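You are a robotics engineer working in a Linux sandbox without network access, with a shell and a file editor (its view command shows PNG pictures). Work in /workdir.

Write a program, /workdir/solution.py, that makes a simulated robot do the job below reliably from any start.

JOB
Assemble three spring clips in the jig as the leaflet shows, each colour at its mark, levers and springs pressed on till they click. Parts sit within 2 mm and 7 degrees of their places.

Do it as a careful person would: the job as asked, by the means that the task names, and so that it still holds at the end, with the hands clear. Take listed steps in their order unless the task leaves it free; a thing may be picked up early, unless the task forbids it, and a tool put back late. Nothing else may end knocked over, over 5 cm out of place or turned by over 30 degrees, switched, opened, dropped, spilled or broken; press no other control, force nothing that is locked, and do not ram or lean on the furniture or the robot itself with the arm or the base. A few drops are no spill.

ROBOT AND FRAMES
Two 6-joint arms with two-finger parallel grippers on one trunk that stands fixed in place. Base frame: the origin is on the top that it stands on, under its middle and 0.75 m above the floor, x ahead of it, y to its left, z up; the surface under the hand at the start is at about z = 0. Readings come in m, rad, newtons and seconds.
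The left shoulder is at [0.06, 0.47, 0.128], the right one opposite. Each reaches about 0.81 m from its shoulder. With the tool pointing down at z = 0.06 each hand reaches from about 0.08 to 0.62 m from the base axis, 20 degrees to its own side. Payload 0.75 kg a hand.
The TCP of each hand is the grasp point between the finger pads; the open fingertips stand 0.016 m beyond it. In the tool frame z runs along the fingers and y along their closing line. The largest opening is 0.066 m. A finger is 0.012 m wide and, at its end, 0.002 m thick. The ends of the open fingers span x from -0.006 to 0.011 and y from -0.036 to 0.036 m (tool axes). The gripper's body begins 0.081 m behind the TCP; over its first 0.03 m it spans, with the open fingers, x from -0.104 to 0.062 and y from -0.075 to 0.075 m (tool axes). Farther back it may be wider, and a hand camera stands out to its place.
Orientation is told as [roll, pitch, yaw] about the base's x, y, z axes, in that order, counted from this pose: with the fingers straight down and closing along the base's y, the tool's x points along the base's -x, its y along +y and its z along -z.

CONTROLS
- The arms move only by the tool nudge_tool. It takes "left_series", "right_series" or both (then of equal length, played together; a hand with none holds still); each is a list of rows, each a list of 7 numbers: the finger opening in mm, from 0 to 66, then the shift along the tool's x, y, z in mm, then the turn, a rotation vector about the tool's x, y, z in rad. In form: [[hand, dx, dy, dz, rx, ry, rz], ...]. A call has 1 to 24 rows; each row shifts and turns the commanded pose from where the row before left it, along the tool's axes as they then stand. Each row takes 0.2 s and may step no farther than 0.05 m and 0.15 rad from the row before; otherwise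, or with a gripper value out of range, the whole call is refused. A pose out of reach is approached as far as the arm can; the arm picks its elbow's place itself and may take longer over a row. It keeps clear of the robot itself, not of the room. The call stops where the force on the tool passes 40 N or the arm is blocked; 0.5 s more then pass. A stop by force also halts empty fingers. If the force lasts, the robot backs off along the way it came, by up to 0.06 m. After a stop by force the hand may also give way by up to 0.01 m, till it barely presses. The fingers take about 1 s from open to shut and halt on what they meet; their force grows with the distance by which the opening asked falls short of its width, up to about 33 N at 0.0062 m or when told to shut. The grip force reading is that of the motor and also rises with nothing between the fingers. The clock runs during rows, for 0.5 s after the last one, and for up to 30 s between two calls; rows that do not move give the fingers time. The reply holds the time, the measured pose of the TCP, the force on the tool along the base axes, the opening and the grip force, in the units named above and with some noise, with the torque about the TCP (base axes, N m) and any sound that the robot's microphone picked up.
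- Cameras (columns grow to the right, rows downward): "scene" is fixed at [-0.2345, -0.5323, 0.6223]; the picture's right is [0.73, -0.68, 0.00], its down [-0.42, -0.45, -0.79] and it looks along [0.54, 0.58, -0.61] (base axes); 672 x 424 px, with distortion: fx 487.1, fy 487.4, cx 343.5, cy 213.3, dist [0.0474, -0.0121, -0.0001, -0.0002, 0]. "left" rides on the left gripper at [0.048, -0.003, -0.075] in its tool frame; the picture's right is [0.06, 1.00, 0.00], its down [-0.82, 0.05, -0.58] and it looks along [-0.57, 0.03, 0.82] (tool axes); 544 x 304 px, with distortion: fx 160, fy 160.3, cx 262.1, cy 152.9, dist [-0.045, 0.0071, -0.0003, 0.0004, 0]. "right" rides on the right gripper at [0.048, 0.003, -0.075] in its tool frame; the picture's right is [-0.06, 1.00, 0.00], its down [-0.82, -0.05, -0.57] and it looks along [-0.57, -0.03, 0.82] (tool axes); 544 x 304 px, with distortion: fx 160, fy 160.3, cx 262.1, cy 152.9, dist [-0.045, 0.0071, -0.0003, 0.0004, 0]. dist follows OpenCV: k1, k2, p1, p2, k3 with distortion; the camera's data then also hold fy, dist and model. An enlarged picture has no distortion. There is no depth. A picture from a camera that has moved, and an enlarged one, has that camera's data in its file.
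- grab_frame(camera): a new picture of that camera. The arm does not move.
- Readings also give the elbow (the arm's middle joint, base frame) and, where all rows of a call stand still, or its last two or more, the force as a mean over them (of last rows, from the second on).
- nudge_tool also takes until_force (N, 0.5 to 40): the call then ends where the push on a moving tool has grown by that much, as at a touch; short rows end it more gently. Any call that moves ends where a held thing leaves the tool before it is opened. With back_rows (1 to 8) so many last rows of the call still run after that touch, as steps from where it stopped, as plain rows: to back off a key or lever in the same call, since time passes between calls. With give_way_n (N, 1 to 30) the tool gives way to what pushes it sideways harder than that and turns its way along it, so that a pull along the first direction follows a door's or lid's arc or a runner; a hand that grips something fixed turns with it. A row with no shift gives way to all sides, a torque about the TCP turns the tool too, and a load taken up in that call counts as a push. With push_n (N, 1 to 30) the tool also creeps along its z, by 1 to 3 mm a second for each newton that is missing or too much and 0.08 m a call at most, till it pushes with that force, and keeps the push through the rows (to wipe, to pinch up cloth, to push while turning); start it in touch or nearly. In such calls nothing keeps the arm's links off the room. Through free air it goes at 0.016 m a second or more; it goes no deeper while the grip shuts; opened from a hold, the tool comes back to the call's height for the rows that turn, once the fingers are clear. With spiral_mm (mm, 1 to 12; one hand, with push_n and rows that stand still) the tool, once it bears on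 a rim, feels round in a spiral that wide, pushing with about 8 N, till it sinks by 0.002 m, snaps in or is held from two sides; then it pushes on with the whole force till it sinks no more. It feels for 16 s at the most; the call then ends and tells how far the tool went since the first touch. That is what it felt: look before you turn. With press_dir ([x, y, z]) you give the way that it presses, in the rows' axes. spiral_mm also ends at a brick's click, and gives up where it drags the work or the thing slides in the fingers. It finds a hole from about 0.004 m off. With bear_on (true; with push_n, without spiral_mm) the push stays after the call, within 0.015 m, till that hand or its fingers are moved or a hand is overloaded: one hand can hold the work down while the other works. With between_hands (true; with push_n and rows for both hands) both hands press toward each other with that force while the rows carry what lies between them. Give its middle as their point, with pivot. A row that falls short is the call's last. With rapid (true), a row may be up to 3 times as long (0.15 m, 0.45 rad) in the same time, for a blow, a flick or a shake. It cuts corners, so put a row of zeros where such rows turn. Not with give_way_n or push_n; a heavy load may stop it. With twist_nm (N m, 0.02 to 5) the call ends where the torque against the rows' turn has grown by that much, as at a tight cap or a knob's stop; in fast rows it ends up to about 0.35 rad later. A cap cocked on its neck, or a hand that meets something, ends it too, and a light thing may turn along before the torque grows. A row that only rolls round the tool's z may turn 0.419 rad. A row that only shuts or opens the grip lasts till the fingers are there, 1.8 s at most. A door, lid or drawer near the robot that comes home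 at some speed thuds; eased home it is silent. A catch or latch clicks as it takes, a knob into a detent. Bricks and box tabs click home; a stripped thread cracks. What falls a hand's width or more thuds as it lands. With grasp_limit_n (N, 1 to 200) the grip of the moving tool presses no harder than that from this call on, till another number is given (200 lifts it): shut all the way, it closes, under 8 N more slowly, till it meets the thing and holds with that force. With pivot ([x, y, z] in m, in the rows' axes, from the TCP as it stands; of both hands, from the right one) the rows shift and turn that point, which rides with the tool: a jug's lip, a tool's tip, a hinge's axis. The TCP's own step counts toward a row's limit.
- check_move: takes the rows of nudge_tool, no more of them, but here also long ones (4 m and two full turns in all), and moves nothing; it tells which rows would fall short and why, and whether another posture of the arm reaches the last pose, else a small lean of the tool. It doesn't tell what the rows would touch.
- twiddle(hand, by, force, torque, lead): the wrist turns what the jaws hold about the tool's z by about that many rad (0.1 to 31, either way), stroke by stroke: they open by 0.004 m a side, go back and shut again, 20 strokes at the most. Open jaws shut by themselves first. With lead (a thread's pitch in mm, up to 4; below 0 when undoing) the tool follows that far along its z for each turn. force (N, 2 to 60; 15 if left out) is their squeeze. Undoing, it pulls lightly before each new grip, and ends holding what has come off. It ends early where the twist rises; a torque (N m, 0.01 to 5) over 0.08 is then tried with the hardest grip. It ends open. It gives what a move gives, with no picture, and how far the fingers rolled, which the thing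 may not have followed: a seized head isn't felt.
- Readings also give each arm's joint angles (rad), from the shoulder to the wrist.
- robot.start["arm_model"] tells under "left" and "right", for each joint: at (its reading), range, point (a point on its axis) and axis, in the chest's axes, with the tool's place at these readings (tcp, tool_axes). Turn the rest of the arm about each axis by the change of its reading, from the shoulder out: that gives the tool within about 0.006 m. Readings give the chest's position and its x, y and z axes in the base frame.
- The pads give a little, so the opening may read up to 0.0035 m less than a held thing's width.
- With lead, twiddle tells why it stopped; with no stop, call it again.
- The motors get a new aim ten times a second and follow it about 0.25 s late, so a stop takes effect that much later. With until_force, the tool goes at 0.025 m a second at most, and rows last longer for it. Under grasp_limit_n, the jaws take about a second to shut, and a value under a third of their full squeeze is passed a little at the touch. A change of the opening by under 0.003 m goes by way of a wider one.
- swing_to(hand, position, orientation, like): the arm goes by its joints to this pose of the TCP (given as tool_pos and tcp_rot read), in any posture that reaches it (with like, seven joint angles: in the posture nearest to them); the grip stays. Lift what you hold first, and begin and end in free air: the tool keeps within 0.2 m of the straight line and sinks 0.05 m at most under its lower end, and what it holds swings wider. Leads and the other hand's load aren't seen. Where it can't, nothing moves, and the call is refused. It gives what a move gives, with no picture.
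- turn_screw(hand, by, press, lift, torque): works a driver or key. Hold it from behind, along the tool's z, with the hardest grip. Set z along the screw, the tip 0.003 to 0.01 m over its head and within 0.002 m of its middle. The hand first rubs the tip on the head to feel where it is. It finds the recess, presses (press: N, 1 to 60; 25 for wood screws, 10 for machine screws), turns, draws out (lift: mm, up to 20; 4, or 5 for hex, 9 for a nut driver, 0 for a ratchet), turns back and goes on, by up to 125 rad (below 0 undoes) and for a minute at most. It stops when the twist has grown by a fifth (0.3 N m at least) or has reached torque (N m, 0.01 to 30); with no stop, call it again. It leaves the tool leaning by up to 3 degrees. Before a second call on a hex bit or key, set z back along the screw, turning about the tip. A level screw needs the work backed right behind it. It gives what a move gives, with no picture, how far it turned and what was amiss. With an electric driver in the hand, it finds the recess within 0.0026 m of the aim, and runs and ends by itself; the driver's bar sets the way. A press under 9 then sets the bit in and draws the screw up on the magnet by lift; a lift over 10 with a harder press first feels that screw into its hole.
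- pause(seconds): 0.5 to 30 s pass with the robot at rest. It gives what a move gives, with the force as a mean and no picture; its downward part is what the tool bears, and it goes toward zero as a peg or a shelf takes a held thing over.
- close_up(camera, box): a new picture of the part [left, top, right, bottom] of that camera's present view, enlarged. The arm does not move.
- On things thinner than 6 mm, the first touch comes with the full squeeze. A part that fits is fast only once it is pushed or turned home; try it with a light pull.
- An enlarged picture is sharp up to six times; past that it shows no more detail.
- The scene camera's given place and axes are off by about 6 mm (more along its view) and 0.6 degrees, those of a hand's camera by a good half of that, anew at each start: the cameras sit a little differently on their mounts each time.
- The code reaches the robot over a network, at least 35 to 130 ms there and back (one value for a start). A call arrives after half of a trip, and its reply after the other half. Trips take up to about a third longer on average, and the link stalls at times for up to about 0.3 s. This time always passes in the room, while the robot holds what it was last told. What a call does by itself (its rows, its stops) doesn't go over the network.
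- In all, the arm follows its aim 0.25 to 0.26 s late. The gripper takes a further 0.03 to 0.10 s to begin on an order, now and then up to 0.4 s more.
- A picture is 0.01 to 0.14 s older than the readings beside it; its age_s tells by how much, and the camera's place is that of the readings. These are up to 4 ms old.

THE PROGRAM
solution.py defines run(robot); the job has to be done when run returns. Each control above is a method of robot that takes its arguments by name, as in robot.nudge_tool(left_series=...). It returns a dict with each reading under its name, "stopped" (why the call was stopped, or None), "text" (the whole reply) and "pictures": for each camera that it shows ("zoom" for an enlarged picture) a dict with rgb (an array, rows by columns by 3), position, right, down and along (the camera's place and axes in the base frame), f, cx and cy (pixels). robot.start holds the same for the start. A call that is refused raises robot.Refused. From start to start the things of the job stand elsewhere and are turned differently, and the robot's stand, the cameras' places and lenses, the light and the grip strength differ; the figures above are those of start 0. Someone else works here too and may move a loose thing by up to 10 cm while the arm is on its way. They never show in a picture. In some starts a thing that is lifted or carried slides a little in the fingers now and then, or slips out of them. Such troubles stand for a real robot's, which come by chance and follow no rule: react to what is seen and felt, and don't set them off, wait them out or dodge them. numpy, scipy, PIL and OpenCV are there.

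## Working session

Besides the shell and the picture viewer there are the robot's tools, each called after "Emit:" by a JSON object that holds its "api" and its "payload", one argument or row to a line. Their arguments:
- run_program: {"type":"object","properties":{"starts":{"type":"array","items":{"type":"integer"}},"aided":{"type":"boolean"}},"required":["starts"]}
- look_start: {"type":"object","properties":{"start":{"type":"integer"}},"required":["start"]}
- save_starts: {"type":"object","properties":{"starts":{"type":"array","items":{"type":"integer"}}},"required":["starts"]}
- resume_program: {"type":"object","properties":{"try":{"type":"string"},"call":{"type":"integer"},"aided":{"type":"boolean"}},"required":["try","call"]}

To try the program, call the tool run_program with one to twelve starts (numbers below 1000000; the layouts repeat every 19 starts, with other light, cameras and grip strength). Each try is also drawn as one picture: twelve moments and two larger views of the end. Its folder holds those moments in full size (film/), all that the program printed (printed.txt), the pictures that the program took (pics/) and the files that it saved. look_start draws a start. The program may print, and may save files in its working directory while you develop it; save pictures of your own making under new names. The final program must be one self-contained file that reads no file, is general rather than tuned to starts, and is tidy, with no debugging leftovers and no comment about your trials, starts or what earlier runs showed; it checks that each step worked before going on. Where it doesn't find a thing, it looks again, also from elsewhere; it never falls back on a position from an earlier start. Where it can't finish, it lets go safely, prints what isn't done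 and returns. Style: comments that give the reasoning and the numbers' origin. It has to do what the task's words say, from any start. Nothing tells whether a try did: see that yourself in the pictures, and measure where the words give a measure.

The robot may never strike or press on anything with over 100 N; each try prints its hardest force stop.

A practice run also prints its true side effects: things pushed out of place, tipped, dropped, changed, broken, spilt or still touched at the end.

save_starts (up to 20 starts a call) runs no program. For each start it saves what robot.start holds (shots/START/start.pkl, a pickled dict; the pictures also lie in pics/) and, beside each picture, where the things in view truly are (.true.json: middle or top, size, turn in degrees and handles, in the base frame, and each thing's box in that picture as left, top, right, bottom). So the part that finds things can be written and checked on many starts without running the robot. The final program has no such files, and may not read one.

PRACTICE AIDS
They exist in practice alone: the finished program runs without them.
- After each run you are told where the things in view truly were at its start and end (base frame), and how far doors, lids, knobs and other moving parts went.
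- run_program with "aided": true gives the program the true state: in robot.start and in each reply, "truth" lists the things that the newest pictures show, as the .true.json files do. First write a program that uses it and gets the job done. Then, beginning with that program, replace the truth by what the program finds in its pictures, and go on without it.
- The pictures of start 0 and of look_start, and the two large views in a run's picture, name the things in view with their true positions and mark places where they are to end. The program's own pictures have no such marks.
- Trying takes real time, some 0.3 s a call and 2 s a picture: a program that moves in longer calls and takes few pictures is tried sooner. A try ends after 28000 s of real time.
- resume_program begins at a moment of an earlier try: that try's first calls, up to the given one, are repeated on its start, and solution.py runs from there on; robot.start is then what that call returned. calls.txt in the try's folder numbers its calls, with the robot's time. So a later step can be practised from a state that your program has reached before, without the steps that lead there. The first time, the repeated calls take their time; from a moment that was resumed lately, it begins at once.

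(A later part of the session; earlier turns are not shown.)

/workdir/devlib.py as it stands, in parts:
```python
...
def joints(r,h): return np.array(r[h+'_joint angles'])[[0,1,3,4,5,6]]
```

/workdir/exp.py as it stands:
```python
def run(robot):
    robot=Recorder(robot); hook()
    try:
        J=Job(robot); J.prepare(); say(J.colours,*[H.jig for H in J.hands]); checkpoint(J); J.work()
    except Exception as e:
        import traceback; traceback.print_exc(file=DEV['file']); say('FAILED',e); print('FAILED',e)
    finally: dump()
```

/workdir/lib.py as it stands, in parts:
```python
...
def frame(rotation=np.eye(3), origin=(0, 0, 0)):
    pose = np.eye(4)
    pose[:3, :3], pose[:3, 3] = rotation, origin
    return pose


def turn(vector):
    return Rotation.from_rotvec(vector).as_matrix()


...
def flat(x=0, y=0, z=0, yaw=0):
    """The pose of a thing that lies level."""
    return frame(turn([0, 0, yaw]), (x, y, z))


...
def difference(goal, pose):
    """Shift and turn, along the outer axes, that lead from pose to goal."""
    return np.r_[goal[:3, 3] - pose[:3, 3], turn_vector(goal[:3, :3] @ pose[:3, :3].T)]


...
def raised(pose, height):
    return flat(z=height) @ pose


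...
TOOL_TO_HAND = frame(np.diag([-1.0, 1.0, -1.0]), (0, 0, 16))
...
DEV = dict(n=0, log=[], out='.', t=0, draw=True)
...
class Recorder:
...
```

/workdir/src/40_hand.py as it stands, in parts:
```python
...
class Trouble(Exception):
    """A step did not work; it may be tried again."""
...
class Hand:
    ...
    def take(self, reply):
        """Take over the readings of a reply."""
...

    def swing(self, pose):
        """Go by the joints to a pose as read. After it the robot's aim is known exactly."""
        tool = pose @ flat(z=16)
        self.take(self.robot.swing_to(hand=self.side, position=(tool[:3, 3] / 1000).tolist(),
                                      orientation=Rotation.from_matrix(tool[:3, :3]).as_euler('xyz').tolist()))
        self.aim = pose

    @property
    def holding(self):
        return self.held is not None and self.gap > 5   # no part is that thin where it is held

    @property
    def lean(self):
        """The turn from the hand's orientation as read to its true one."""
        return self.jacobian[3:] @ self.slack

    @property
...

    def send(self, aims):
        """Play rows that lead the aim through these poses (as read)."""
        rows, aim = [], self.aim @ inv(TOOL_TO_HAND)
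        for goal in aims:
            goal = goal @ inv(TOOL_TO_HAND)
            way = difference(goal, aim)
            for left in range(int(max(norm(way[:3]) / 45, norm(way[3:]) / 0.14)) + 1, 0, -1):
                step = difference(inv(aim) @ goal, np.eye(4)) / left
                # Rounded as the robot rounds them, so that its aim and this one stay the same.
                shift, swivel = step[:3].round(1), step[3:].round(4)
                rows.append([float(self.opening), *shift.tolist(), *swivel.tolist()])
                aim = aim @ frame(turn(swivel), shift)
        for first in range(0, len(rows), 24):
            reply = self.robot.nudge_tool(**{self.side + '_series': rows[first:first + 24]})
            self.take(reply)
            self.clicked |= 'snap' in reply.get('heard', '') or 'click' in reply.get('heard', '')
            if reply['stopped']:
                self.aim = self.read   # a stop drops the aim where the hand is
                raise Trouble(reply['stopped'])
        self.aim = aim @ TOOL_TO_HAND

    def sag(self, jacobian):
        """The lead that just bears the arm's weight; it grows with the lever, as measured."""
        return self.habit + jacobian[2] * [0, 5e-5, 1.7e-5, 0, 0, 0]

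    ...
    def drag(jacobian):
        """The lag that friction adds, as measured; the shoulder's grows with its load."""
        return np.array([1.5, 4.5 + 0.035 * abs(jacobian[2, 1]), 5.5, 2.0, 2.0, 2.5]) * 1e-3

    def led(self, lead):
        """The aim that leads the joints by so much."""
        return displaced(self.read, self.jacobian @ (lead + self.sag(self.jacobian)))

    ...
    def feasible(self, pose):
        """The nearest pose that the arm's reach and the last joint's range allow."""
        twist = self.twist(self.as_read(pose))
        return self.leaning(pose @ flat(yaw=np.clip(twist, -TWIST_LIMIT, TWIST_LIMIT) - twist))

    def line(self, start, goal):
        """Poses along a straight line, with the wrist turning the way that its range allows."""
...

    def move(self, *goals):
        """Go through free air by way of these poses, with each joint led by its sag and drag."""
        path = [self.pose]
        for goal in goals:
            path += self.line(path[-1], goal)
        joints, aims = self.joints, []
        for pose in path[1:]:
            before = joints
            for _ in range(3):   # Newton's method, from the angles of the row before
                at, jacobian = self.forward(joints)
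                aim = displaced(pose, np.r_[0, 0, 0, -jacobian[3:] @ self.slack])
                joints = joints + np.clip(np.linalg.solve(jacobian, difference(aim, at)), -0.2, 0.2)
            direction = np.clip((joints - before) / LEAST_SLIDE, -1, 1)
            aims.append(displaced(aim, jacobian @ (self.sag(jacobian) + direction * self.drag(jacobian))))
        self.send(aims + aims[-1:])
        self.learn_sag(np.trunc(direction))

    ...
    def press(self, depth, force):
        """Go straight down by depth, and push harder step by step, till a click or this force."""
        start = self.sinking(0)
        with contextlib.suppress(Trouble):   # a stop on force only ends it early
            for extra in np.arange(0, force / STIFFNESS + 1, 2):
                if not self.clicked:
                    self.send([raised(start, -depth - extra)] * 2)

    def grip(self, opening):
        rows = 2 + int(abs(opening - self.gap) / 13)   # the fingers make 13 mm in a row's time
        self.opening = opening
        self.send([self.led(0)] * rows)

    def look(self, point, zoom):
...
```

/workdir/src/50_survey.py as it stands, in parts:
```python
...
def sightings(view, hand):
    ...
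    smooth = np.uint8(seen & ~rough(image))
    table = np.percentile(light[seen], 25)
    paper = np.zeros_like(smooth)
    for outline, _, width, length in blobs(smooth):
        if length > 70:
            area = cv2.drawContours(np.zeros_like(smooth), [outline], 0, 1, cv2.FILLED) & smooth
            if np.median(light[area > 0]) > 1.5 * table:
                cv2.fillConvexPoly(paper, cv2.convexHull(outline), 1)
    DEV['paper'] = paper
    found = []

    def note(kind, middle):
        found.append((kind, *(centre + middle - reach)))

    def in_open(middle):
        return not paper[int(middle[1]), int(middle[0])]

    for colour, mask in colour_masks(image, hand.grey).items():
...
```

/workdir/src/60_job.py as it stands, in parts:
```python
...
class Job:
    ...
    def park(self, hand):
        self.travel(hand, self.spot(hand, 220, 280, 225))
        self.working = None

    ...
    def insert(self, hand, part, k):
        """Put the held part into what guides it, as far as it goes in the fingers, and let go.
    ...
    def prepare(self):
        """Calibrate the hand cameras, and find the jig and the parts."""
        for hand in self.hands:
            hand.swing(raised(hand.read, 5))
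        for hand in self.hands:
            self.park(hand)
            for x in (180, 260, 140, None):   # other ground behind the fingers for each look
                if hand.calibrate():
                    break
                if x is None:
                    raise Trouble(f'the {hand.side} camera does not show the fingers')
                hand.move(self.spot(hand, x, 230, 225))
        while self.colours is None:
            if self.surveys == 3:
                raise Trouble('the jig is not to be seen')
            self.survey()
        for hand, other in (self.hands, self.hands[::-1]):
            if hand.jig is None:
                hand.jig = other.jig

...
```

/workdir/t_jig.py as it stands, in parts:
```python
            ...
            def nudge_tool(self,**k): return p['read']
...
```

```bash
cd /workdir && python3 - <<'E'
def sub(f,a,b):
    s=open(f).read(); assert a in s,(f,a); open(f,'w').write(s.replace(a,b,1))
H='src/40_hand.py'
s=open(H).read()
a=s.index('    def send(self, aims):'); b=s.index('    def sag(self')
s=s[:a]+'''    def rows(self, aims, longest=1.0):
        """The rows that lead the aim through these poses (as read), and where they leave it."""
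        rows, aim = [], self.aim @ inv(TOOL_TO_HAND)
        for goal in aims:
            goal = goal @ inv(TOOL_TO_HAND)
            way = difference(goal, aim) / longest
            for left in range(int(max(norm(way[:3]) / 45, norm(way[3:]) / 0.14)) + 1, 0, -1):
                step = difference(inv(aim) @ goal, np.eye(4)) / left
                # Rounded as the robot rounds them, so that its aim and this one stay the same.
                shift, swivel = step[:3].round(1), step[3:].round(4)
                rows.append([float(self.opening), *shift.tolist(), *swivel.tolist()])
                aim = aim @ frame(turn(swivel), shift)
        return rows, aim @ TOOL_TO_HAND

    def send(self, aims):
        rows, self.aim = self.rows(aims)
        for first in range(0, len(rows), 24):
            reply = self.robot.nudge_tool(**{self.side + '_series': rows[first:first + 24]})
            self.take(reply)
            self.clicked |= 'snap' in reply.get('heard', '') or 'click' in reply.get('heard', '')
            if reply['stopped'] or 'out of reach' in reply['text']:
                self.aim = self.read   # either drops the aim about where the hand is
                raise Trouble(f'the {self.side} hand was held up')

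'''+s[b:]
a=s.index('    def move(self, *goals):'); b=s.index('        joints, aims = self.joints, []')
s=s[:a]+'''    def path(self, goals):
        poses = [self.pose]
        for goal in goals:
            poses += self.line(poses[-1], goal)
        return poses[1:]

    def clear(self, *goals):
        """Whether the hand keeps clear of the robot's own body by way of these poses."""
        poses = self.path(goals)
        rows, _ = self.rows(map(self.as_read, poses[::-1][::len(poses) // 20 + 1][::-1]), longest=10)
        return 'body' not in self.robot.check_move(**{self.side + '_series': rows})['text']

    def move(self, *goals):
        """Go through free air by way of these poses, with each joint led by its sag and drag."""
'''+s[b:]
open(H,'w').write(s)
sub(H,'        for pose in path[1:]:\n','        for pose in self.path(goals):\n')
sub(H,'''                    self.send([raised(start, -depth - extra)] * 2)
''','''                    self.send([raised(start, -depth - extra)] * 2)
        self.send([self.led(0)])
''')
sub(H,"        self.send([self.led(0)] * rows)\n","        self.send([self.aim] * rows)\n")
s=open(H).read()
a=s.index('    def swing(self, pose):'); b=s.index('    @property\n    def holding')
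s=s[:a]+'''    def restart(self):
        """Rise a little by the joints. After that the robot's aim is known exactly."""
        self.aim = raised(self.read, 5)
        tool = self.aim @ flat(z=16)
        self.take(self.robot.swing_to(hand=self.side, position=(tool[:3, 3] / 1000).tolist(),
                                      orientation=Rotation.from_matrix(tool[:3, :3]).as_euler('xyz').tolist(),
                                      like=np.insert(self.joints, 2, 0).tolist()))

'''+s[b:]
open(H,'w').write(s)
sub('src/50_survey.py',"    DEV['paper'] = paper\n","")
sub('src/60_job.py',"hand.swing(raised(hand.read, 5))","hand.restart()")
E
cat > exp2.py <<'E'
def run(robot):
    robot=Recorder(robot); J=Job(robot)
    for H in J.hands: H.restart()
    J.park(J.hands[0]); H=J.hands[1]; H.opening=40; H.move(flat(180,-100,100))
    for x,y in ((120,0),(120,40),(120,-40),(100,0),(80,0),(60,-100),(300,0)):
        print(x,y,[int(H.clear(H.feasible(flat(x,y,58,np.radians(a))),H.feasible(flat(x,y,0,np.radians(a))))) for a in range(-180,180,45)])
    for x,y,z in ((128,-335,95),(150,-290,95),(154,-344,95),(128,-335,70)): print(x,y,z,H.clear(flat(x,y,z)))
    for x,y,a in ((154,-344,82),(128,-335,60),(176,-354,95),(176,-354,-85),(128,-335,-120)): print(x,y,a,H.clear(flat(x,y,70,np.radians(a)),flat(x-4,y-4,8,np.radians(a))))
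E
./build.sh exp2.py
```

```text
(no output)
```

Emit:
{"api": "run_program", "payload": {
  "starts": [10]
}}

```text
start 10: the program ran to its end; ended at 11 s after 69 calls; force stops 0; side effects: none; picture: runs/026_start10/film.png
truly, at the start (base frame, m): large clip base middle [0.314, 0.222, 0.021], turned -31.0 degrees; large clip base middle [0.287, 0.183, 0.021], turned 144.0 degrees; large clip base middle [0.265, 0.139, 0.021], turned -35.0 degrees; red clip lever middle [0.176, -0.3, 0.017], turned -14.0 degrees; large clip spring middle [0.401, 0.066, 0.006], turned 130.0 degrees; yellow clip lever middle [0.154, -0.344, 0.017], turned -8.0 degrees; large clip spring middle [0.213, -0.167, 0.006], turned 38.0 degrees; blue clip lever middle [0.175, -0.251, 0.017], turned 171.0 degrees; large clip spring middle [0.387, -0.204, 0.006], turned 149.0 degrees; ribbed parts board middle [0.289, 0.181, 0.008], turned -123.0 degrees; brass thumb nut middle [0.295, 0.4, 0.009], turned 90.0 degrees; ribbed parts board middle [0.168, -0.298, 0.008], turned -101.0 degrees; leaflet middle [0.596, 0.008, 0.133], turned -81.0 degrees; brass thumb nut middle [0.23, 0.4, 0.009], turned 90.0 degrees; thick black washer middle [0.46, 0.413, 0.016], turned -90.0 degrees; brass core insert middle [0.3, 0.475, 0.008], turned -80.0 degrees
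truly, at the end (base frame, m): large clip base middle [0.314, 0.222, 0.021], turned -31.0 degrees; large clip base middle [0.287, 0.183, 0.021], turned 144.0 degrees; large clip base middle [0.265, 0.139, 0.021], turned -35.0 degrees; red clip lever middle [0.176, -0.3, 0.017], turned -14.0 degrees; large clip spring middle [0.401, 0.066, 0.006], turned 130.0 degrees; yellow clip lever middle [0.154, -0.344, 0.017], turned -8.0 degrees; large clip spring middle [0.213, -0.167, 0.006], turned 38.0 degrees; blue clip lever middle [0.175, -0.251, 0.017], turned 171.0 degrees; large clip spring middle [0.387, -0.204, 0.006], turned 149.0 degrees; ribbed parts board middle [0.168, -0.298, 0.008], turned -101.0 degrees; brass thumb nut middle [0.23, 0.4, 0.009], turned 90.0 degrees; ribbed parts board middle [0.289, 0.181, 0.008], turned -123.0 degrees; brass thumb nut middle [0.295, 0.4, 0.009], turned 90.0 degrees; black core insert middle [0.23, 0.475, 0.008], turned -87.0 degrees; brass core insert middle [0.3, 0.475, 0.008], turned -80.0 degrees; brass core insert middle [0.23, 0.535, 0.008], turned -85.0 degrees
120 0 [0, 1, 1, 1, 1, 1, 1, 1]
120 40 [1, 1, 1, 1, 1, 1, 1, 1]
120 -40 [1, 1, 1, 1, 1, 1, 1, 1]
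100 0 [0, 1, 0, 1, 1, 1, 0, 1]
80 0 [0, 0, 0, 0, 0, 0, 0, 0]
60 -100 [1, 1, 1, 1, 1, 1, 1, 0]
300 0 [1, 1, 1, 1, 1, 1, 1, 1]
128 -335 95 True
150 -290 95 True
154 -344 95 True
128 -335 70 True
154 -344 82 True
128 -335 60 True
176 -354 95 False
176 -354 -85 False
128 -335 -120 False
```

```bash
cd /workdir && ls && wc -l src/*.py dev.py exp.py && cat build.sh && cat src/10_geometry.py src/20_shapes.py
```

```text
__pycache__
an1.py
an10.py
an2.py
an3.py
an4.py
an5.py
an6.py
an7.py
an8.py
an9.py
both.py
build.sh
cases.py
dev.py
devlib.py
exp.py
exp2.py
gaps.py
getsurv.py
jigfit.pkl
lib.py
m_base.py
m_fing.py
m_jig.py
m_lever.py
m_spr.py
mont.py
moved.py
mv.py
pics
plot.py
q.py
runs
shots
showcall.py
solution.py
src
src_v1
start0
t_fing.py
t_hunt.py
t_jig.py
t_lay.py
t_rec.py
t_set.py
t_spr.py
t_surv.py
v
vt.py
   80 src/10_geometry.py
  144 src/20_shapes.py
  155 src/30_vision.py
  319 src/40_hand.py
  110 src/50_survey.py
  418 src/60_job.py
   79 dev.py
    7 exp.py
 1312 total
#!/bin/bash
# ./build.sh          -> clean solution.py ;  ./build.sh exp.py -> library + dev hooks + experiment
cd /workdir
if [ -z "$1" ]; then cat src/*.py > solution.py; else cat src/*.py dev.py "$@" > solution.py; fi
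cat src/*.py dev.py > lib.py
python3 -m py_compile solution.py
"""Assemble three spring clips in their jig: bases, then levers, then springs.

The arms' readings are some millimetres and degrees off, while the parts fit to half a millimetre.
So every grasp and every joint is made by sight: the hand camera sees the fingers, the held part
and its seat in one picture, edge models of them are fitted to it, and the hand moves by the
difference. Lengths are in mm, angles in rad, poses are 4 x 4 matrices.
"""
import contextlib
import itertools
from dataclasses import dataclass

import cv2
import numpy as np
from numpy.linalg import inv, norm
from scipy.optimize import lsq_linear
from scipy.spatial import cKDTree
from scipy.spatial.transform import Rotation


# ---------------------------------------------------------------------------------------- poses

def frame(rotation=np.eye(3), origin=(0, 0, 0)):
    pose = np.eye(4)
    pose[:3, :3], pose[:3, 3] = rotation, origin
    return pose


def turn(vector):
    return Rotation.from_rotvec(vector).as_matrix()


def turn_vector(rotation):
    return Rotation.from_matrix(rotation).as_rotvec()


def flat(x=0, y=0, z=0, yaw=0):
    """The pose of a thing that lies level."""
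    return frame(turn([0, 0, yaw]), (x, y, z))


def yaw_of(pose):
    return np.arctan2(pose[1, 0], pose[0, 0])


def tilt_of(pose):
    return np.arccos(np.clip(pose[2, 2], -1, 1))


def levelled(pose):
    return flat(*pose[:3, 3], yaw_of(pose))


def wrap(angle):
    return (angle + np.pi) % (2 * np.pi) - np.pi


def put(pose, points):
    return np.asarray(points, float) @ pose[:3, :3].T + pose[:3, 3]


def difference(goal, pose):
    """Shift and turn, along the outer axes, that lead from pose to goal."""
    return np.r_[goal[:3, 3] - pose[:3, 3], turn_vector(goal[:3, :3] @ pose[:3, :3].T)]


def displaced(pose, step):
    """The pose after such a shift and turn."""
    return frame(turn(step[3:]) @ pose[:3, :3], pose[:3, 3] + step[:3])


def raised(pose, height):
    return flat(z=height) @ pose


# The robot's tool frame has z down the fingers. The hand frame used here is that frame turned
# over, with its origin between the fingertips (16 mm beyond the TCP): fingers straight down is
# then flat(x, y, z, yaw), like a part that lies level. The camera is on its -x side.
TOOL_TO_HAND = frame(np.diag([-1.0, 1.0, -1.0]), (0, 0, 16))


# --------------------------------------------------------------------------------------- shapes

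class Shape:
    """Flat faces, which hide what is behind them, and the edges to look for in a picture."""

    def __init__(self, faces=(), edges=()):
        self.faces = list(faces)
        self.edges = np.reshape(edges, (-1, 2, 3))

    def __add__(self, other):
        return Shape(self.faces + other.faces, np.r_[self.edges, other.edges])

    def at(self, pose):
        return Shape([put(pose, face) for face in self.faces], put(pose, self.edges))

    def solid(self):
        return Shape(self.faces)

    def hides(self, points, eye):
        """For each point, whether a face lies between it and the eye."""
        rays = eye - points
        rays /= norm(rays, axis=1, keepdims=True)
        hidden = np.zeros(len(points), bool)
        for face in self.faces:
            after = np.roll(face, -1, axis=0)
            normal = np.cross(face, after).sum(axis=0)
            way = (face[0] - points) @ normal / (rays @ normal + 1e-12)
            behind = np.flatnonzero(~hidden & (way > 0.1))
            u, v = np.argsort(abs(normal))[:2]
            hit = points[behind, None] + rays[behind, None] * way[behind, None, None]
            share = (hit[..., v] - face[:, v]) / (after[:, v] - face[:, v] + 1e-12)
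            crossed = (share >= 0) & (share < 1)
            crossed &= hit[..., u] < face[:, u] + share * (after[:, u] - face[:, u])
            hidden[behind[crossed.sum(axis=1) % 2 == 1]] = True
        return hidden


def loop(points):
    return np.stack([points, np.roll(points, -1, axis=0)], axis=1)


def lifted(outline, height, axis='z'):
    """A plane outline in space: its two coordinates fill the axes other than the one named."""
    return np.insert(np.asarray(outline, float), 'xyz'.index(axis), height, axis=1)


def loft(low, high):
    """The solid between two outlines; the upper one's edges come first, and so count first."""
    walls = [np.r_[a, b[::-1]] for a, b in zip(loop(low), loop(high))]
    return Shape([low, high] + walls, np.r_[loop(high), loop(low), np.stack([low, high], axis=1)])


def prism(outline, low, high, axis='z'):
    return loft(lifted(outline, low, axis), lifted(outline, high, axis))


def drawn(outline, height):
    """Edges only: the rim of a hole, or a painted patch."""
    return Shape(edges=loop(lifted(outline, height)))


def box(x0, x1, y0, y1):
    return [(x0, y0), (x1, y0), (x1, y1), (x0, y1)]


def mirrored(half):
    return half + [(x, -y) for x, y in reversed(half) if y]


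def with_twin(shape):
    """A shape and its mirror image in y."""
    return shape + shape.at(np.diag([1.0, -1.0, 1.0, 1.0]))


# All sizes below were measured in enlarged hand camera pictures, scaled by the clip's stated
# length of 50 mm. A part's origin is under its middle, and x points away from the colour marks.

def base_shape():
    plate, post = 2.62, 11.32
    outline = mirrored([(-25, 8.07), (-22.58, 11.33), (-1.6, 11.35), (6.73, 8.95), (10.44, 10.84),
                        (14.61, 11.3), (18.67, 10.14), (22.03, 7.65), (24.25, 4.06), (25, 0)])
    hole = [(16.11 + 3.46 * np.cos(a), 3.46 * np.sin(a)) for a in np.arange(12) * np.pi / 6]
    side = [(-7.81, plate), (-7.81, 10.44), (-7.11, post), (-5.58, post), (-4.88, 10.44),
            (-4.88, plate)]
    return (prism(outline, 0, plate) + drawn(hole, plate)
            + with_twin(drawn(box(-17.55, -8.0, 4.88, 7.16), plate) + prism(side, 9.28, 11.35, 'y')))


def lever_shape():
    top = 3.56
    outline = mirrored([(-18, 8.72), (-15.74, 11.87), (-4.18, 12.52), (-3.95, 8.82), (-0.08, 8.85),
                        (0.24, 13.78), (8.53, 14.78), (18, 6.44)])
    return (prism(outline, 0, top) + drawn(box(13.06, 14.09, -3.51, 3.51), top)
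            + with_twin(drawn(box(-13.06, -3.77, 4.8, 7.22), top)))


def spring_shape():
    """A U of strip steel that stands on its legs, with a window in its back."""
    width = 3.87
    outer = [(6.31, 0), (6.08, 2.47), (6.31, 8.02), (5.63, 9.11), (3.63, 10.18), (2.04, 10.74), (0, 11.06)]
    inner = [(5.63, 0), (5.34, 2.47), (5.6, 7.8), (5.12, 8.6), (3.33, 9.52), (1.86, 10.01), (0, 10.33)]
    half = prism(outer + inner[::-1], width, -width, 'x')
    rims = [edge for edge in half.edges if edge[:, 1].any() and
            (edge[0, 0] == edge[1, 0] or not edge[:, 2].any())]
    window = np.array([(-1.69, 0, 11.1), (-1.69, 2.0, 10.78), (1.69, 2.0, 10.78), (1.69, 0, 11.1)])
    return with_twin(Shape(half.faces, np.r_[rims, loop(window)[:3]]))


NEST_PITCH = 62.0
NEST_HEIGHT = 9.7   # of a nest's floor above the jig's plate
MARK_X = -41.3      # of a colour mark's middle from its nest's middle


def nest_shape():
    """A block with a waist for the fingers, six chamfered tabs, and the mark before it."""
    block = mirrored([(-29.25, 15.4), (-15.4, 15.4), (-15.4, 8.45), (6.65, 8.45), (6.65, 15.4),
                      (29.25, 15.4)])

    def tab(inner, outer):
        return [(inner, 0), (inner, 2.7), ((inner + outer) / 2, 4.65), (outer, 4.65), (outer, 0)]

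    sides = prism(tab(11.75, 15.4), -23.25, -16.4, 'x') + prism(tab(11.75, 15.4), 8.7, 18.55, 'x')
    ends = prism(tab(25.3, 29.25), -7.75, 7.75, 'y') + prism(tab(-25.3, -29.25), -7.75, 7.75, 'y')
    mark = drawn(box(MARK_X - 6.05, MARK_X + 6.05, -13.05, 13.05), -NEST_HEIGHT)
    return prism(block, -NEST_HEIGHT, 0) + with_twin(sides) + ends + mark


def finger_shape(gap, margin=0.0):
    """Both fingers in the hand frame; with a margin, as something to stay clear of in pictures."""
    def section(height):
        return lifted(box(-5 - 0.2 * height - margin, 5 + 0.356 * height + margin,
                          gap / 2 - 0.12 + 0.1 * height - margin,
                          gap / 2 + 1.51 + 0.453 * height + margin), height - margin)

    tip, up = section(0), section(25)
    edges = [(tip[0], tip[1]), (tip[0], tip[3]), (tip[0], up[0]), (tip[1], up[1]), (tip[3], up[3])]
    return with_twin(Shape(loft(tip, section(80)).faces, edges))


BASE, LEVER, SPRING, NEST = base_shape(), lever_shape(), spring_shape(), nest_shape()
NESTS = [flat(y=k * NEST_PITCH) for k in (1, 0, -1)]
JIG = sum((NEST.at(nest) for nest in NESTS), drawn(box(-51.55, 38.95, -107, 107), -NEST_HEIGHT))
```

```bash
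cd /workdir && cat src/30_vision.py src/40_hand.py
```

```text
# --------------------------------------------------------------------------------------- vision

def best_of(fits):
    return max(fits, key=lambda fit: fit[1])


class View:
    """An enlarged, hence undistorted, hand camera picture. Poses in it are in the hand frame."""

    def __init__(self, picture, mount):
        self.rgb = picture['rgb'].astype(np.float32)
        self.smooth = cv2.GaussianBlur(self.rgb, (0, 0), 0.7)
        self.size = np.array(self.rgb.shape[1::-1])
        self.eye = mount[:3, 3]
        self.focal = picture['f']
        lens = np.array([[self.focal, 0, picture['cx']], [0, self.focal, picture['cy']], [0, 0, 1]])
        self.matrix = lens @ inv(mount)[:3]

    def project(self, points):
        image = points @ self.matrix[:, :3].T + self.matrix[:, 3]
        return image[..., :2] / np.maximum(image[..., 2:], 1e-3)

    def plan(self, plane, reach, grain):
        """The picture laid onto the plane z = 0 of a pose (column x, row y), and where it holds."""
        count = 2 * round(reach / grain) + 1
        corner = -(count // 2) * grain
        mapping = (self.matrix @ plane)[:, [0, 1, 3]] @ [[grain, 0, corner], [0, grain, corner],
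                                                         [0, 0, 1]]
        shrink = grain * self.focal / norm(plane[:3, 3] - self.eye)
        source = cv2.GaussianBlur(self.rgb, (0, 0), max(0.4 * shrink, 0.3))
        flags = cv2.WARP_INVERSE_MAP | cv2.INTER_LINEAR
        image = cv2.warpPerspective(source, mapping, (count, count), flags=flags,
                                    borderMode=cv2.BORDER_REPLICATE)
        seen = cv2.warpPerspective(np.ones_like(source[..., 0]), mapping, (count, count), flags=flags)
        return image, seen > 0.99

    def edge_points(self, shape, pose, cover, spacing):
        """Points on the shape's visible edges, `spacing` pixels apart, and the edges' directions."""
        ends = self.project(put(pose, shape.edges))
        lengths = norm(ends[:, 1] - ends[:, 0], axis=1)
        counts = np.clip(np.round((lengths - 3) / spacing + 0.3), 0, 400).astype(int)
        edge = np.repeat(np.arange(len(counts)), counts)
        share = np.concatenate([(np.arange(n) + 0.5) / max(n, 1) for n in counts])
        share = 0.5 + (share - 0.5) * (1 - 3 / lengths[edge])   # corners blur: keep off them
        along = shape.edges[edge, 1] - shape.edges[edge, 0]
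        points = shape.edges[edge, 0] + along * share[:, None]
        pixels = self.project(put(pose, points))
        keep = np.flatnonzero(((pixels > 4) & (pixels < self.size - 5)).all(axis=1))
        keep = keep[~(shape.at(pose) + cover).hides(put(pose, points[keep]), self.eye)]
        # Two edges that run side by side within the blur show as one: the first listed stays.
        heading = (ends[edge, 1] - ends[edge, 0]) / lengths[edge, None]
        first, second = keep[cKDTree(pixels[keep]).query_pairs(3.2, output_type='ndarray')].T
        offset = pixels[second] - pixels[first]
        beside = abs((offset * heading[first]).sum(axis=1)) < 0.7 * spacing
        beside &= (edge[first] != edge[second]) & (abs((heading[first] * heading[second]).sum(1)) > 0.95)
        keep = np.setdiff1d(keep, second[beside])
        return points[keep], along[keep] / norm(along[keep], axis=1, keepdims=True)

    def find_edges(self, pixels, heading, radius):
        """The offset, square to each heading, of the best edge within `radius`, and its contrast."""
        across = np.c_[-heading[:, 1], heading[:, 0]]
        steps = np.arange(-radius - 0.75, radius + 0.8, 0.25)
        line = pixels[:, None] + across[:, None] * steps[:, None]
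        profile = np.mean([cv2.remap(self.smooth, np.float32(line + heading[:, None] * slide), None,
                                     cv2.INTER_LINEAR, borderMode=cv2.BORDER_REPLICATE)
                           for slide in (-1.5, 0, 1.5)], axis=0)
        slope = norm(profile[:, 4:] - profile[:, :-4], axis=2)
        before, here, after, steps = slope[:, :-2], slope[:, 1:-1], slope[:, 2:], steps[3:-3]
        merit = np.where((here >= before) & (here > after), here * np.exp(-(steps / radius) ** 2), 0)
        best = np.arange(len(pixels)), merit.argmax(axis=1)
        bend = np.minimum((before - 2 * here + after)[best], -1e-6)
        offset = steps[best[1]] + np.clip(0.125 * (before - after)[best] / bend, -0.25, 0.25)
        return across, offset, np.where(merit[best] > 0, here[best], 0)

    def fit(self, shape, guess, spread, cover=Shape(), radii=(7, 5, 3, 2, 2)):
        """The pose that lays the shape's edges on the picture's, and the share of them that match.

        spread: how far the guess may be off (three shifts, three turns, in the shape's axes).
        """
        pose, quality = guess, 0.0
        for count, radius in enumerate(radii):
            if count in (0, 2):
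                points, along = self.edge_points(shape, pose, cover, 3.0)
            if len(points) < 12:
                return guess, 0.0
            pixels = self.project(put(pose, points))
            heading = self.project(put(pose, points + 0.1 * along)) - pixels
            heading /= norm(heading, axis=1, keepdims=True) + 1e-9
            across, offset, contrast = self.find_edges(pixels, heading, radius)
            # How far each of six small motions of the shape moves each point across its edge.
            motions = [frame(turn(step[3:]), step[:3]) for step in np.eye(6) * 1e-4]
            effect = np.stack([((self.project(put(pose @ motion, points)) - pixels) * across).sum(1)
                               for motion in motions], axis=1) / 1e-4
            # Faint edges count less, and so do those that disagree with the rest (Cauchy weights).
            trust = np.clip((contrast - 2) / 10, 0, 1)
            stiffness = np.diag(1 / np.square(spread))
            strayed = difference(inv(guess) @ pose, np.eye(4))
            step = np.zeros(6)
            for width in radius * np.array([1.0, 0.5, 0.3, 0.2, 0.2]):
                weight = trust / (1 + ((offset - effect @ step) / width) ** 2)
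                step = np.linalg.solve(effect.T * weight @ effect + stiffness,
                                       effect.T @ (weight * offset) - stiffness @ strayed)
            pose = pose @ frame(turn(step[3:]), step[:3])
            quality = np.mean((abs(offset - effect @ step) < 0.8) & (contrast > 4))
        return pose, quality

    def hunt(self, shape, guesses, reach, cover=Shape(), grain=0.5):
        """Slide each guess up to `reach` in its own plane to where its edges match best.

        Returns the moved guesses, best first. They must all lie near the first one.
        """
        top = shape.edges[..., 2].mean()
        plane = guesses[0] @ flat(z=top)
        slack = round(reach / grain)
        image, _ = self.plan(plane, reach + 1.5 * abs(shape.edges).max() + 5, grain)
        slope = np.stack([cv2.Sobel(image, -1, *order, scale=0.25) for order in ((1, 0), (0, 1))], -1)
        slopes = [norm(slope @ np.float32([-np.sin(a), np.cos(a)]), axis=2)
                  for a in np.arange(8) * np.pi / 8]
        # One map of edges for each of eight headings. It saturates, so that a faint outline that
        # is all there beats a few glaring edges, and is blurred to forgive a wrong height.
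        maps = []
        for k in range(8):
            edge = np.maximum(slopes[k] - slopes[(k + 4) % 8] - 2, 0)
            maps.append(cv2.GaussianBlur(edge / (edge + 15), (0, 0), 1.2))
        to_plan = inv((self.matrix @ plane)[:, [0, 1, 3]])
        middle = len(image) // 2

        def on_plan(points):
            spots = np.c_[self.project(points), np.ones(len(points))] @ to_plan.T
            return spots[:, :2] / spots[:, 2:] / grain + middle

        found = []
        for guess in guesses:
            points, along = self.edge_points(shape, guess, cover, 6.0)
            spots = on_plan(put(guess, points))
            heading = on_plan(put(guess, points + 0.1 * along)) - spots
            bins = np.round(np.arctan2(heading[:, 1], heading[:, 0]) * 8 / np.pi).astype(int) % 8
            score = np.zeros((2 * slack + 1,) * 2, np.float32)
            for (u, v), k in zip(np.clip(np.round(spots), slack, 2 * middle - slack).astype(int), bins):
                score += maps[k][v - slack:v + slack + 1, u - slack:u + slack + 1]
            _, best, _, (u, v) = cv2.minMaxLoc(score)
            shift = plane[:3, :2] @ [u - slack, v - slack] * grain
            found.append((best / (len(points) + 10), flat(*shift) @ guess))
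        return [pose for _, pose in sorted(found, key=lambda entry: -entry[0])]

    def find(self, shape, guesses, reach, spread, cover):
        """The best fit among the first guess and the likeliest places that a hunt turns up."""
        starts = guesses[:1] + self.hunt(shape, guesses, reach, cover)[:4]
        return best_of(self.fit(shape, start, spread, cover) for start in starts)

    def colour_at(self, points):
        columns, rows = np.clip(self.project(points), 0, self.size - 1).astype(int).T
        return np.median(self.smooth[rows, columns], axis=0)


# ---------------------------------------------------------------------------------------- hands

# Friction, for each joint from shoulder to wrist, as measured with small steps. A joint slides
# when its aim leads it by enough, by LEAST_SLIDE or more, and stops its drag short of the aim. With
# a smaller lead it only creeps, by that lead in CREEP_TIME (s): slowly, but without jumps.
LEAST_SLIDE = np.array([1.8, 3.0, 3.5, 4.5, 4.5, 5.0]) * 1e-3
CREEP_TIME = np.array([18.0, 70.0, 12.0, 16.0, 16.0, 16.0])
SHOULDER = np.eye(6)[1]
STIFFNESS = 2.0   # N for each mm that the aim lies below what the hand presses on, as measured
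JOINTS = [0, 1, 3, 4, 5, 6]   # of the seven joint readings the third is a blank
REACH = 594.0   # the arm's two links add up to 606 mm; nearly straight it steers badly
TWIST_LIMIT = np.radians(172)   # the last joint's range is 175 degrees either way


class Trouble(Exception):
    """A step did not work; it may be tried again."""


def camera_pose(picture):
    axes = np.c_[picture['right'], picture['down'], picture['along']]
    return frame(turn(turn_vector(axes)), 1000 * np.array(picture['position']))


class Hand:
    """One arm with its gripper and camera."""

    def __init__(self, robot, side):
        self.robot, self.side = robot, side
        model = robot.start['arm_model'][side]
        chest = 1000 * np.array(robot.start['chest position'])
        self.rest = np.array(model['at'])[JOINTS]
        self.pivots = 1000 * np.array(model['point'])[JOINTS] + chest
        self.axes = np.array(model['axis'])[JOINTS]
        self.home = frame(turn(turn_vector(np.transpose(model['tool_axes']))),
                          1000 * np.array(robot.start[side + '_tool_pos'])) @ TOOL_TO_HAND
        self.take(robot.start)
        self.aim = self.read
        self.stated_mount = inv(self.home) @ camera_pose(robot.start['pictures'][side])
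        self.mount = self.stated_mount
        self.opening = 66.0
        self.clicked = False
        self.held = None   # the pose of what it holds, in the hand frame
        self.jig = None    # where the jig is by this arm's readings; those of the other err otherwise
        self.seen_from = None
        self.grey = None   # the table as this camera shows it
        self.habit = np.zeros(6)   # how far this arm's sag differs from the usual one
        self.slack = np.zeros(6)   # each joint's true angle less its reading
        self.slack_doubt = np.eye(6) * np.radians(2.5) ** 2

    def take(self, reply):
        """Take over the readings of a reply."""
        def reading(name):
            return np.array(reply[f'{self.side}_{name}'])

        self.gap = 1000 * float(reading('finger_gap'))
        self.force = reading('wrist_force')
        # Angles come in steps of 0.1 degree, which is coarse beside the joints' friction, but the
        # position is good to 0.1 mm. Least squares over all of them halves the angles' error.
        step = np.radians(0.1)
        joints = np.round(reading('joint angles')[JOINTS] / step) * step
        pose, self.jacobian = self.forward(joints)
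        position = 1000 * reading('tool_pos')
        rotation = Rotation.from_euler('xyz', reading('tcp_rot')).as_matrix()
        doubt = np.array([0.12, 0.12, 0.12, 6e-4, 6e-4, 6e-4])
        effect = self.jacobian / doubt[:, None]
        miss = difference(frame(rotation, position - 16 * pose[:3, 2]), pose) / doubt
        self.joints = joints + np.linalg.solve(effect.T @ effect + np.eye(6) / 5e-4 ** 2, effect.T @ miss)
        self.read = frame(self.forward(self.joints)[0][:3, :3], position) @ flat(z=-16)

    def forward(self, joints):
        """The hand's pose at these angles, and its shift and turn for a turn of each joint."""
        link, axes, pivots = np.eye(4), [], []
        for axis, pivot, angle in zip(self.axes, self.pivots, joints - self.rest):
            axes.append(link[:3, :3] @ axis)
            pivots.append(put(link, pivot))
            link = link @ frame(turn(axis * angle), pivot - turn(axis * angle) @ pivot)
        pose = link @ self.home
        return pose, np.c_[np.cross(axes, pose[:3, 3] - pivots), axes].T

    def restart(self):
        """Rise a little by the joints. After that the robot's aim is known exactly."""
        self.aim = raised(self.read, 5)
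        tool = self.aim @ flat(z=16)
        self.take(self.robot.swing_to(hand=self.side, position=(tool[:3, 3] / 1000).tolist(),
                                      orientation=Rotation.from_matrix(tool[:3, :3]).as_euler('xyz').tolist(),
                                      like=np.insert(self.joints, 2, 0).tolist()))

    @property
    def holding(self):
        return self.held is not None and self.gap > 5   # no part is that thin where it is held

    @property
    def lean(self):
        """The turn from the hand's orientation as read to its true one."""
        return self.jacobian[3:] @ self.slack

    @property
    def pose(self):
        return displaced(self.read, np.r_[0, 0, 0, self.lean])

    def as_read(self, pose):
        return displaced(pose, np.r_[0, 0, 0, -self.lean])

    def learn_slack(self, effect, error, doubt):
        """One step of a Kalman filter: the slack's effect on the lean was found wrong by error."""
        self.slack_doubt += np.eye(6) * np.radians(0.3) ** 2   # it changes with the posture
        gain = self.slack_doubt @ effect.T @ inv(effect @ self.slack_doubt @ effect.T
                                                 + np.eye(len(error)) * doubt ** 2)
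        self.slack = self.slack + gain @ error
        self.slack_doubt -= gain @ effect @ self.slack_doubt

    def learn_tilt(self, level_thing):
        """Learn from a thing in view that is known to lie level."""
        up = (self.pose @ level_thing)[:3, 2]
        self.learn_slack(self.jacobian[3:5], np.cross(up, [0, 0, 1])[:2], np.radians(0.4))

    def learn_jig(self, jig):
        """Renew the jig's pose. As it is fixed, a seeming shift of it across the way that the
        hand has come shows that the hand's heading is wrong."""
        self.learn_tilt(jig)
        if self.seen_from is not None:
            way = self.read[:3, 3] - self.seen_from
            length = norm(way[:2])
            if length > 40:
                error = np.cross(way, (self.pose @ jig - self.jig)[:3, 3])[2] / length ** 2
                # Positions are good to about 1 mm, and to 2 % of the way and of the height.
                doubt = (1 + 0.02 * (norm(way) + abs(way[2]) + abs(jig[2, 3]))) / length
                self.learn_slack(self.jacobian[5:], np.array([error]), doubt)
        self.jig, self.seen_from = self.pose @ jig, self.read[:3, 3]

    def rows(self, aims, longest=1.0):
        """The rows that lead the aim through these poses (as read), and where they leave it."""
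        rows, aim = [], self.aim @ inv(TOOL_TO_HAND)
        for goal in aims:
            goal = goal @ inv(TOOL_TO_HAND)
            way = difference(goal, aim) / longest
            for left in range(int(max(norm(way[:3]) / 45, norm(way[3:]) / 0.14)) + 1, 0, -1):
                step = difference(inv(aim) @ goal, np.eye(4)) / left
                # Rounded as the robot rounds them, so that its aim and this one stay the same.
                shift, swivel = step[:3].round(1), step[3:].round(4)
                rows.append([float(self.opening), *shift.tolist(), *swivel.tolist()])
                aim = aim @ frame(turn(swivel), shift)
        return rows, aim @ TOOL_TO_HAND

    def send(self, aims):
        rows, self.aim = self.rows(aims)
        for first in range(0, len(rows), 24):
            reply = self.robot.nudge_tool(**{self.side + '_series': rows[first:first + 24]})
            self.take(reply)
            self.clicked |= 'snap' in reply.get('heard', '') or 'click' in reply.get('heard', '')
            if reply['stopped'] or 'out of reach' in reply['text']:
                self.aim = self.read   # either drops the aim about where the hand is
                raise Trouble(f'the {self.side} hand was held up')

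    def sag(self, jacobian):
        """The lead that just bears the arm's weight; it grows with the lever, as measured."""
        return self.habit + jacobian[2] * [0, 5e-5, 1.7e-5, 0, 0, 0]

    @staticmethod
    def drag(jacobian):
        """The lag that friction adds, as measured; the shoulder's grows with its load."""
        return np.array([1.5, 4.5 + 0.035 * abs(jacobian[2, 1]), 5.5, 2.0, 2.0, 2.5]) * 1e-3

    def led(self, lead):
        """The aim that leads the joints by so much."""
        return displaced(self.read, self.jacobian @ (lead + self.sag(self.jacobian)))

    def learn_sag(self, direction):
        """After a move through free air: a joint that slid lags its aim by its sag and its drag."""
        lag = np.linalg.solve(self.jacobian, difference(self.aim, self.read))
        surprise = lag - direction * self.drag(self.jacobian) - self.sag(self.jacobian)
        self.habit += abs(direction) * [0, 0.3, 0.15, 0, 0, 0] * np.clip(surprise, -0.006, 0.006)

    def bearing(self, point):
        return np.arctan2(*(point - self.pivots[0])[1::-1])

    def stretch(self, pose):
        """From the shoulder to the wrist, which is 216 mm behind the fingertips."""
        return norm(put(pose, (0, 0, 216)) - self.pivots[1])

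    def leaning(self, pose):
        """The pose, leant towards the shoulder about the fingertips as far as the reach asks."""
        axis = turn([0, 0, self.bearing(pose[:3, 3])]) @ [0, -0.02, 0]
        for _ in range(45):
            if self.stretch(self.as_read(pose)) > REACH:
                pose = displaced(pose, np.r_[0, 0, 0, axis])
        return pose

    def twist(self, pose):
        """The last joint's angle, but for its sign, with the fingers down at this pose."""
        return wrap(yaw_of(pose) - self.bearing(pose[:3, 3]))

    def feasible(self, pose):
        """The nearest pose that the arm's reach and the last joint's range allow."""
        twist = self.twist(self.as_read(pose))
        return self.leaning(pose @ flat(yaw=np.clip(twist, -TWIST_LIMIT, TWIST_LIMIT) - twist))

    def line(self, start, goal):
        """Poses along a straight line, with the wrist turning the way that its range allows."""
        twists = [self.twist(start), self.twist(goal)]
        leans = [turn_vector(pose[:3, :3] @ levelled(pose)[:3, :3].T) for pose in (start, goal)]
        count = int(max(norm(goal[:3, 3] - start[:3, 3]) / 25, abs(twists[1] - twists[0]) / 0.1,
                        norm(leans[1] - leans[0]) / 0.05)) + 1
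        poses = []
        for share in np.linspace(0, 1, count + 1)[1:]:
            mix = np.array([1 - share, share])
            point = mix @ [start[:3, 3], goal[:3, 3]]
            poses.append(displaced(flat(*point, self.bearing(point) + mix @ twists),
                                   np.r_[0, 0, 0, mix @ leans]))
        return poses

    def path(self, goals):
        poses = [self.pose]
        for goal in goals:
            poses += self.line(poses[-1], goal)
        return poses[1:]

    def clear(self, *goals):
        """Whether the hand keeps clear of the robot's own body by way of these poses."""
        poses = self.path(goals)
        rows, _ = self.rows(map(self.as_read, poses[::-1][::len(poses) // 20 + 1][::-1]), longest=10)
        return 'body' not in self.robot.check_move(**{self.side + '_series': rows})['text']

    def move(self, *goals):
        """Go through free air by way of these poses, with each joint led by its sag and drag."""
        joints, aims = self.joints, []
        for pose in self.path(goals):
            before = joints
            for _ in range(3):   # Newton's method, from the angles of the row before
                at, jacobian = self.forward(joints)
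                aim = displaced(pose, np.r_[0, 0, 0, -jacobian[3:] @ self.slack])
                joints = joints + np.clip(np.linalg.solve(jacobian, difference(aim, at)), -0.2, 0.2)
            direction = np.clip((joints - before) / LEAST_SLIDE, -1, 1)
            aims.append(displaced(aim, jacobian @ (self.sag(jacobian) + direction * self.drag(jacobian))))
        self.send(aims + aims[-1:])
        self.learn_sag(np.trunc(direction))

    def settle(self, pose, limits):
        """Bring the fingertips to a nearby pose, within these limits along its x, y and z.

        Each new aim reaches the joints with a fresh error of about 1 mm, so this tries till the
        readings say that it is there, and returns whether it got there.
        """
        goal = self.as_read(pose)
        limits = np.r_[limits, [0.012 + min(limits) / 100] * 3]
        scale = np.kron(np.eye(2), pose[:3, :3].T) / limits[:, None]
        for _ in range(25):
            miss, before, drag = difference(goal, self.read), self.read, self.drag(self.jacobian)
            if abs(scale @ miss).max() < 1:
                return True
            need = np.linalg.solve(self.jacobian, miss)
            # How many calls of creeping (2.3 s each) would each joint need? The small penalty
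            # shares the work out among them. Where four calls will not do, the joints must slide.
            effect = scale @ self.jacobian * drag * 2.3 / CREEP_TIME
            calls = lsq_linear(np.r_[effect, 0.02 * np.eye(6)], np.r_[scale @ miss, np.zeros(6)],
                               bounds=(-4, 4)).x
            if abs(scale @ miss - effect @ calls).max() < 0.6 or (abs(need) < LEAST_SLIDE).all():
                lead, rows = 0.9 * drag * np.clip(calls / max(abs(calls).max() / 2, 1), -1, 1), 9
            else:
                lead, rows = np.where(abs(need) > LEAST_SLIDE, need + np.sign(need) * drag, 0), 2
            self.send([self.led(lead)] * rows)
            moved = np.linalg.solve(self.jacobian, difference(self.read, before))
            self.learn_sag(np.sign(moved) * (abs(moved) > 1.2 * LEAST_SLIDE))
        return False

    def arc(self):
        """The way that the fingertips go for each mm down when the shoulder alone turns."""
        return self.jacobian[:3, 1] / -self.jacobian[2, 1]

    def sinking(self, depth):
        """The aim that lowers by the shoulder alone: the other joints stay stuck."""
        return self.led(SHOULDER * (self.drag(self.jacobian) + depth / abs(self.jacobian[2, 1])))

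    def sink(self, depth):
        self.send([self.sinking(depth)] * 2)

    def press(self, depth, force):
        """Go straight down by depth, and push harder step by step, till a click or this force."""
        start = self.sinking(0)
        with contextlib.suppress(Trouble):   # a stop on force only ends it early
            for extra in np.arange(0, force / STIFFNESS + 1, 2):
                if not self.clicked:
                    self.send([raised(start, -depth - extra)] * 2)
        self.send([self.led(0)])

    def grip(self, opening):
        rows = 2 + int(abs(opening - self.gap) / 13)   # the fingers make 13 mm in a row's time
        self.opening = opening
        self.send([self.aim] * rows)

    def look(self, point, zoom):
        """An enlarged picture round a point of the hand frame. It renews the reading of the pose."""
        ray = put(inv(self.mount), point)
        size = np.array([544, 304])   # the hand cameras' format and lens, as stated
        middle = np.clip(160 * ray[:2] / ray[2] + [262, 153], size / zoom / 2, size - size / zoom / 2)
        corners = np.round(np.r_[middle - size / zoom / 2, middle + size / zoom / 2])
        reply = self.robot.close_up(camera=self.side, box=corners.astype(int).tolist())
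        picture = reply['pictures']['zoom']
        self.read = camera_pose(picture) @ inv(self.stated_mount)
        return View(picture, self.mount)

    def fingers(self):
        """The fingers as they hide things in a picture."""
        return finger_shape(self.gap, 0.4).solid()

    def calibrate(self):
        """Find where the camera truly sits by looking at the fingers; returns whether they showed."""
        self.grip(40)
        view, shape = self.look((0, 0, 8), 4), finger_shape(self.gap)
        guesses = view.hunt(shape, [flat(z=z) for z in (0, -3, 3, -6, 6, -9, 9, -12, 12)], 16)
        fits = [view.fit(shape, guess, (4, 4, 4, 0.005, 0.005, 0.005), radii=(8, 6, 4, 3, 2, 2))
                for guess in guesses[:3]]
        pose, quality = best_of(fits)
        say('cal', quality, pose)
        if quality > 0.6:
            self.mount = inv(pose) @ self.mount
        return quality > 0.6
```

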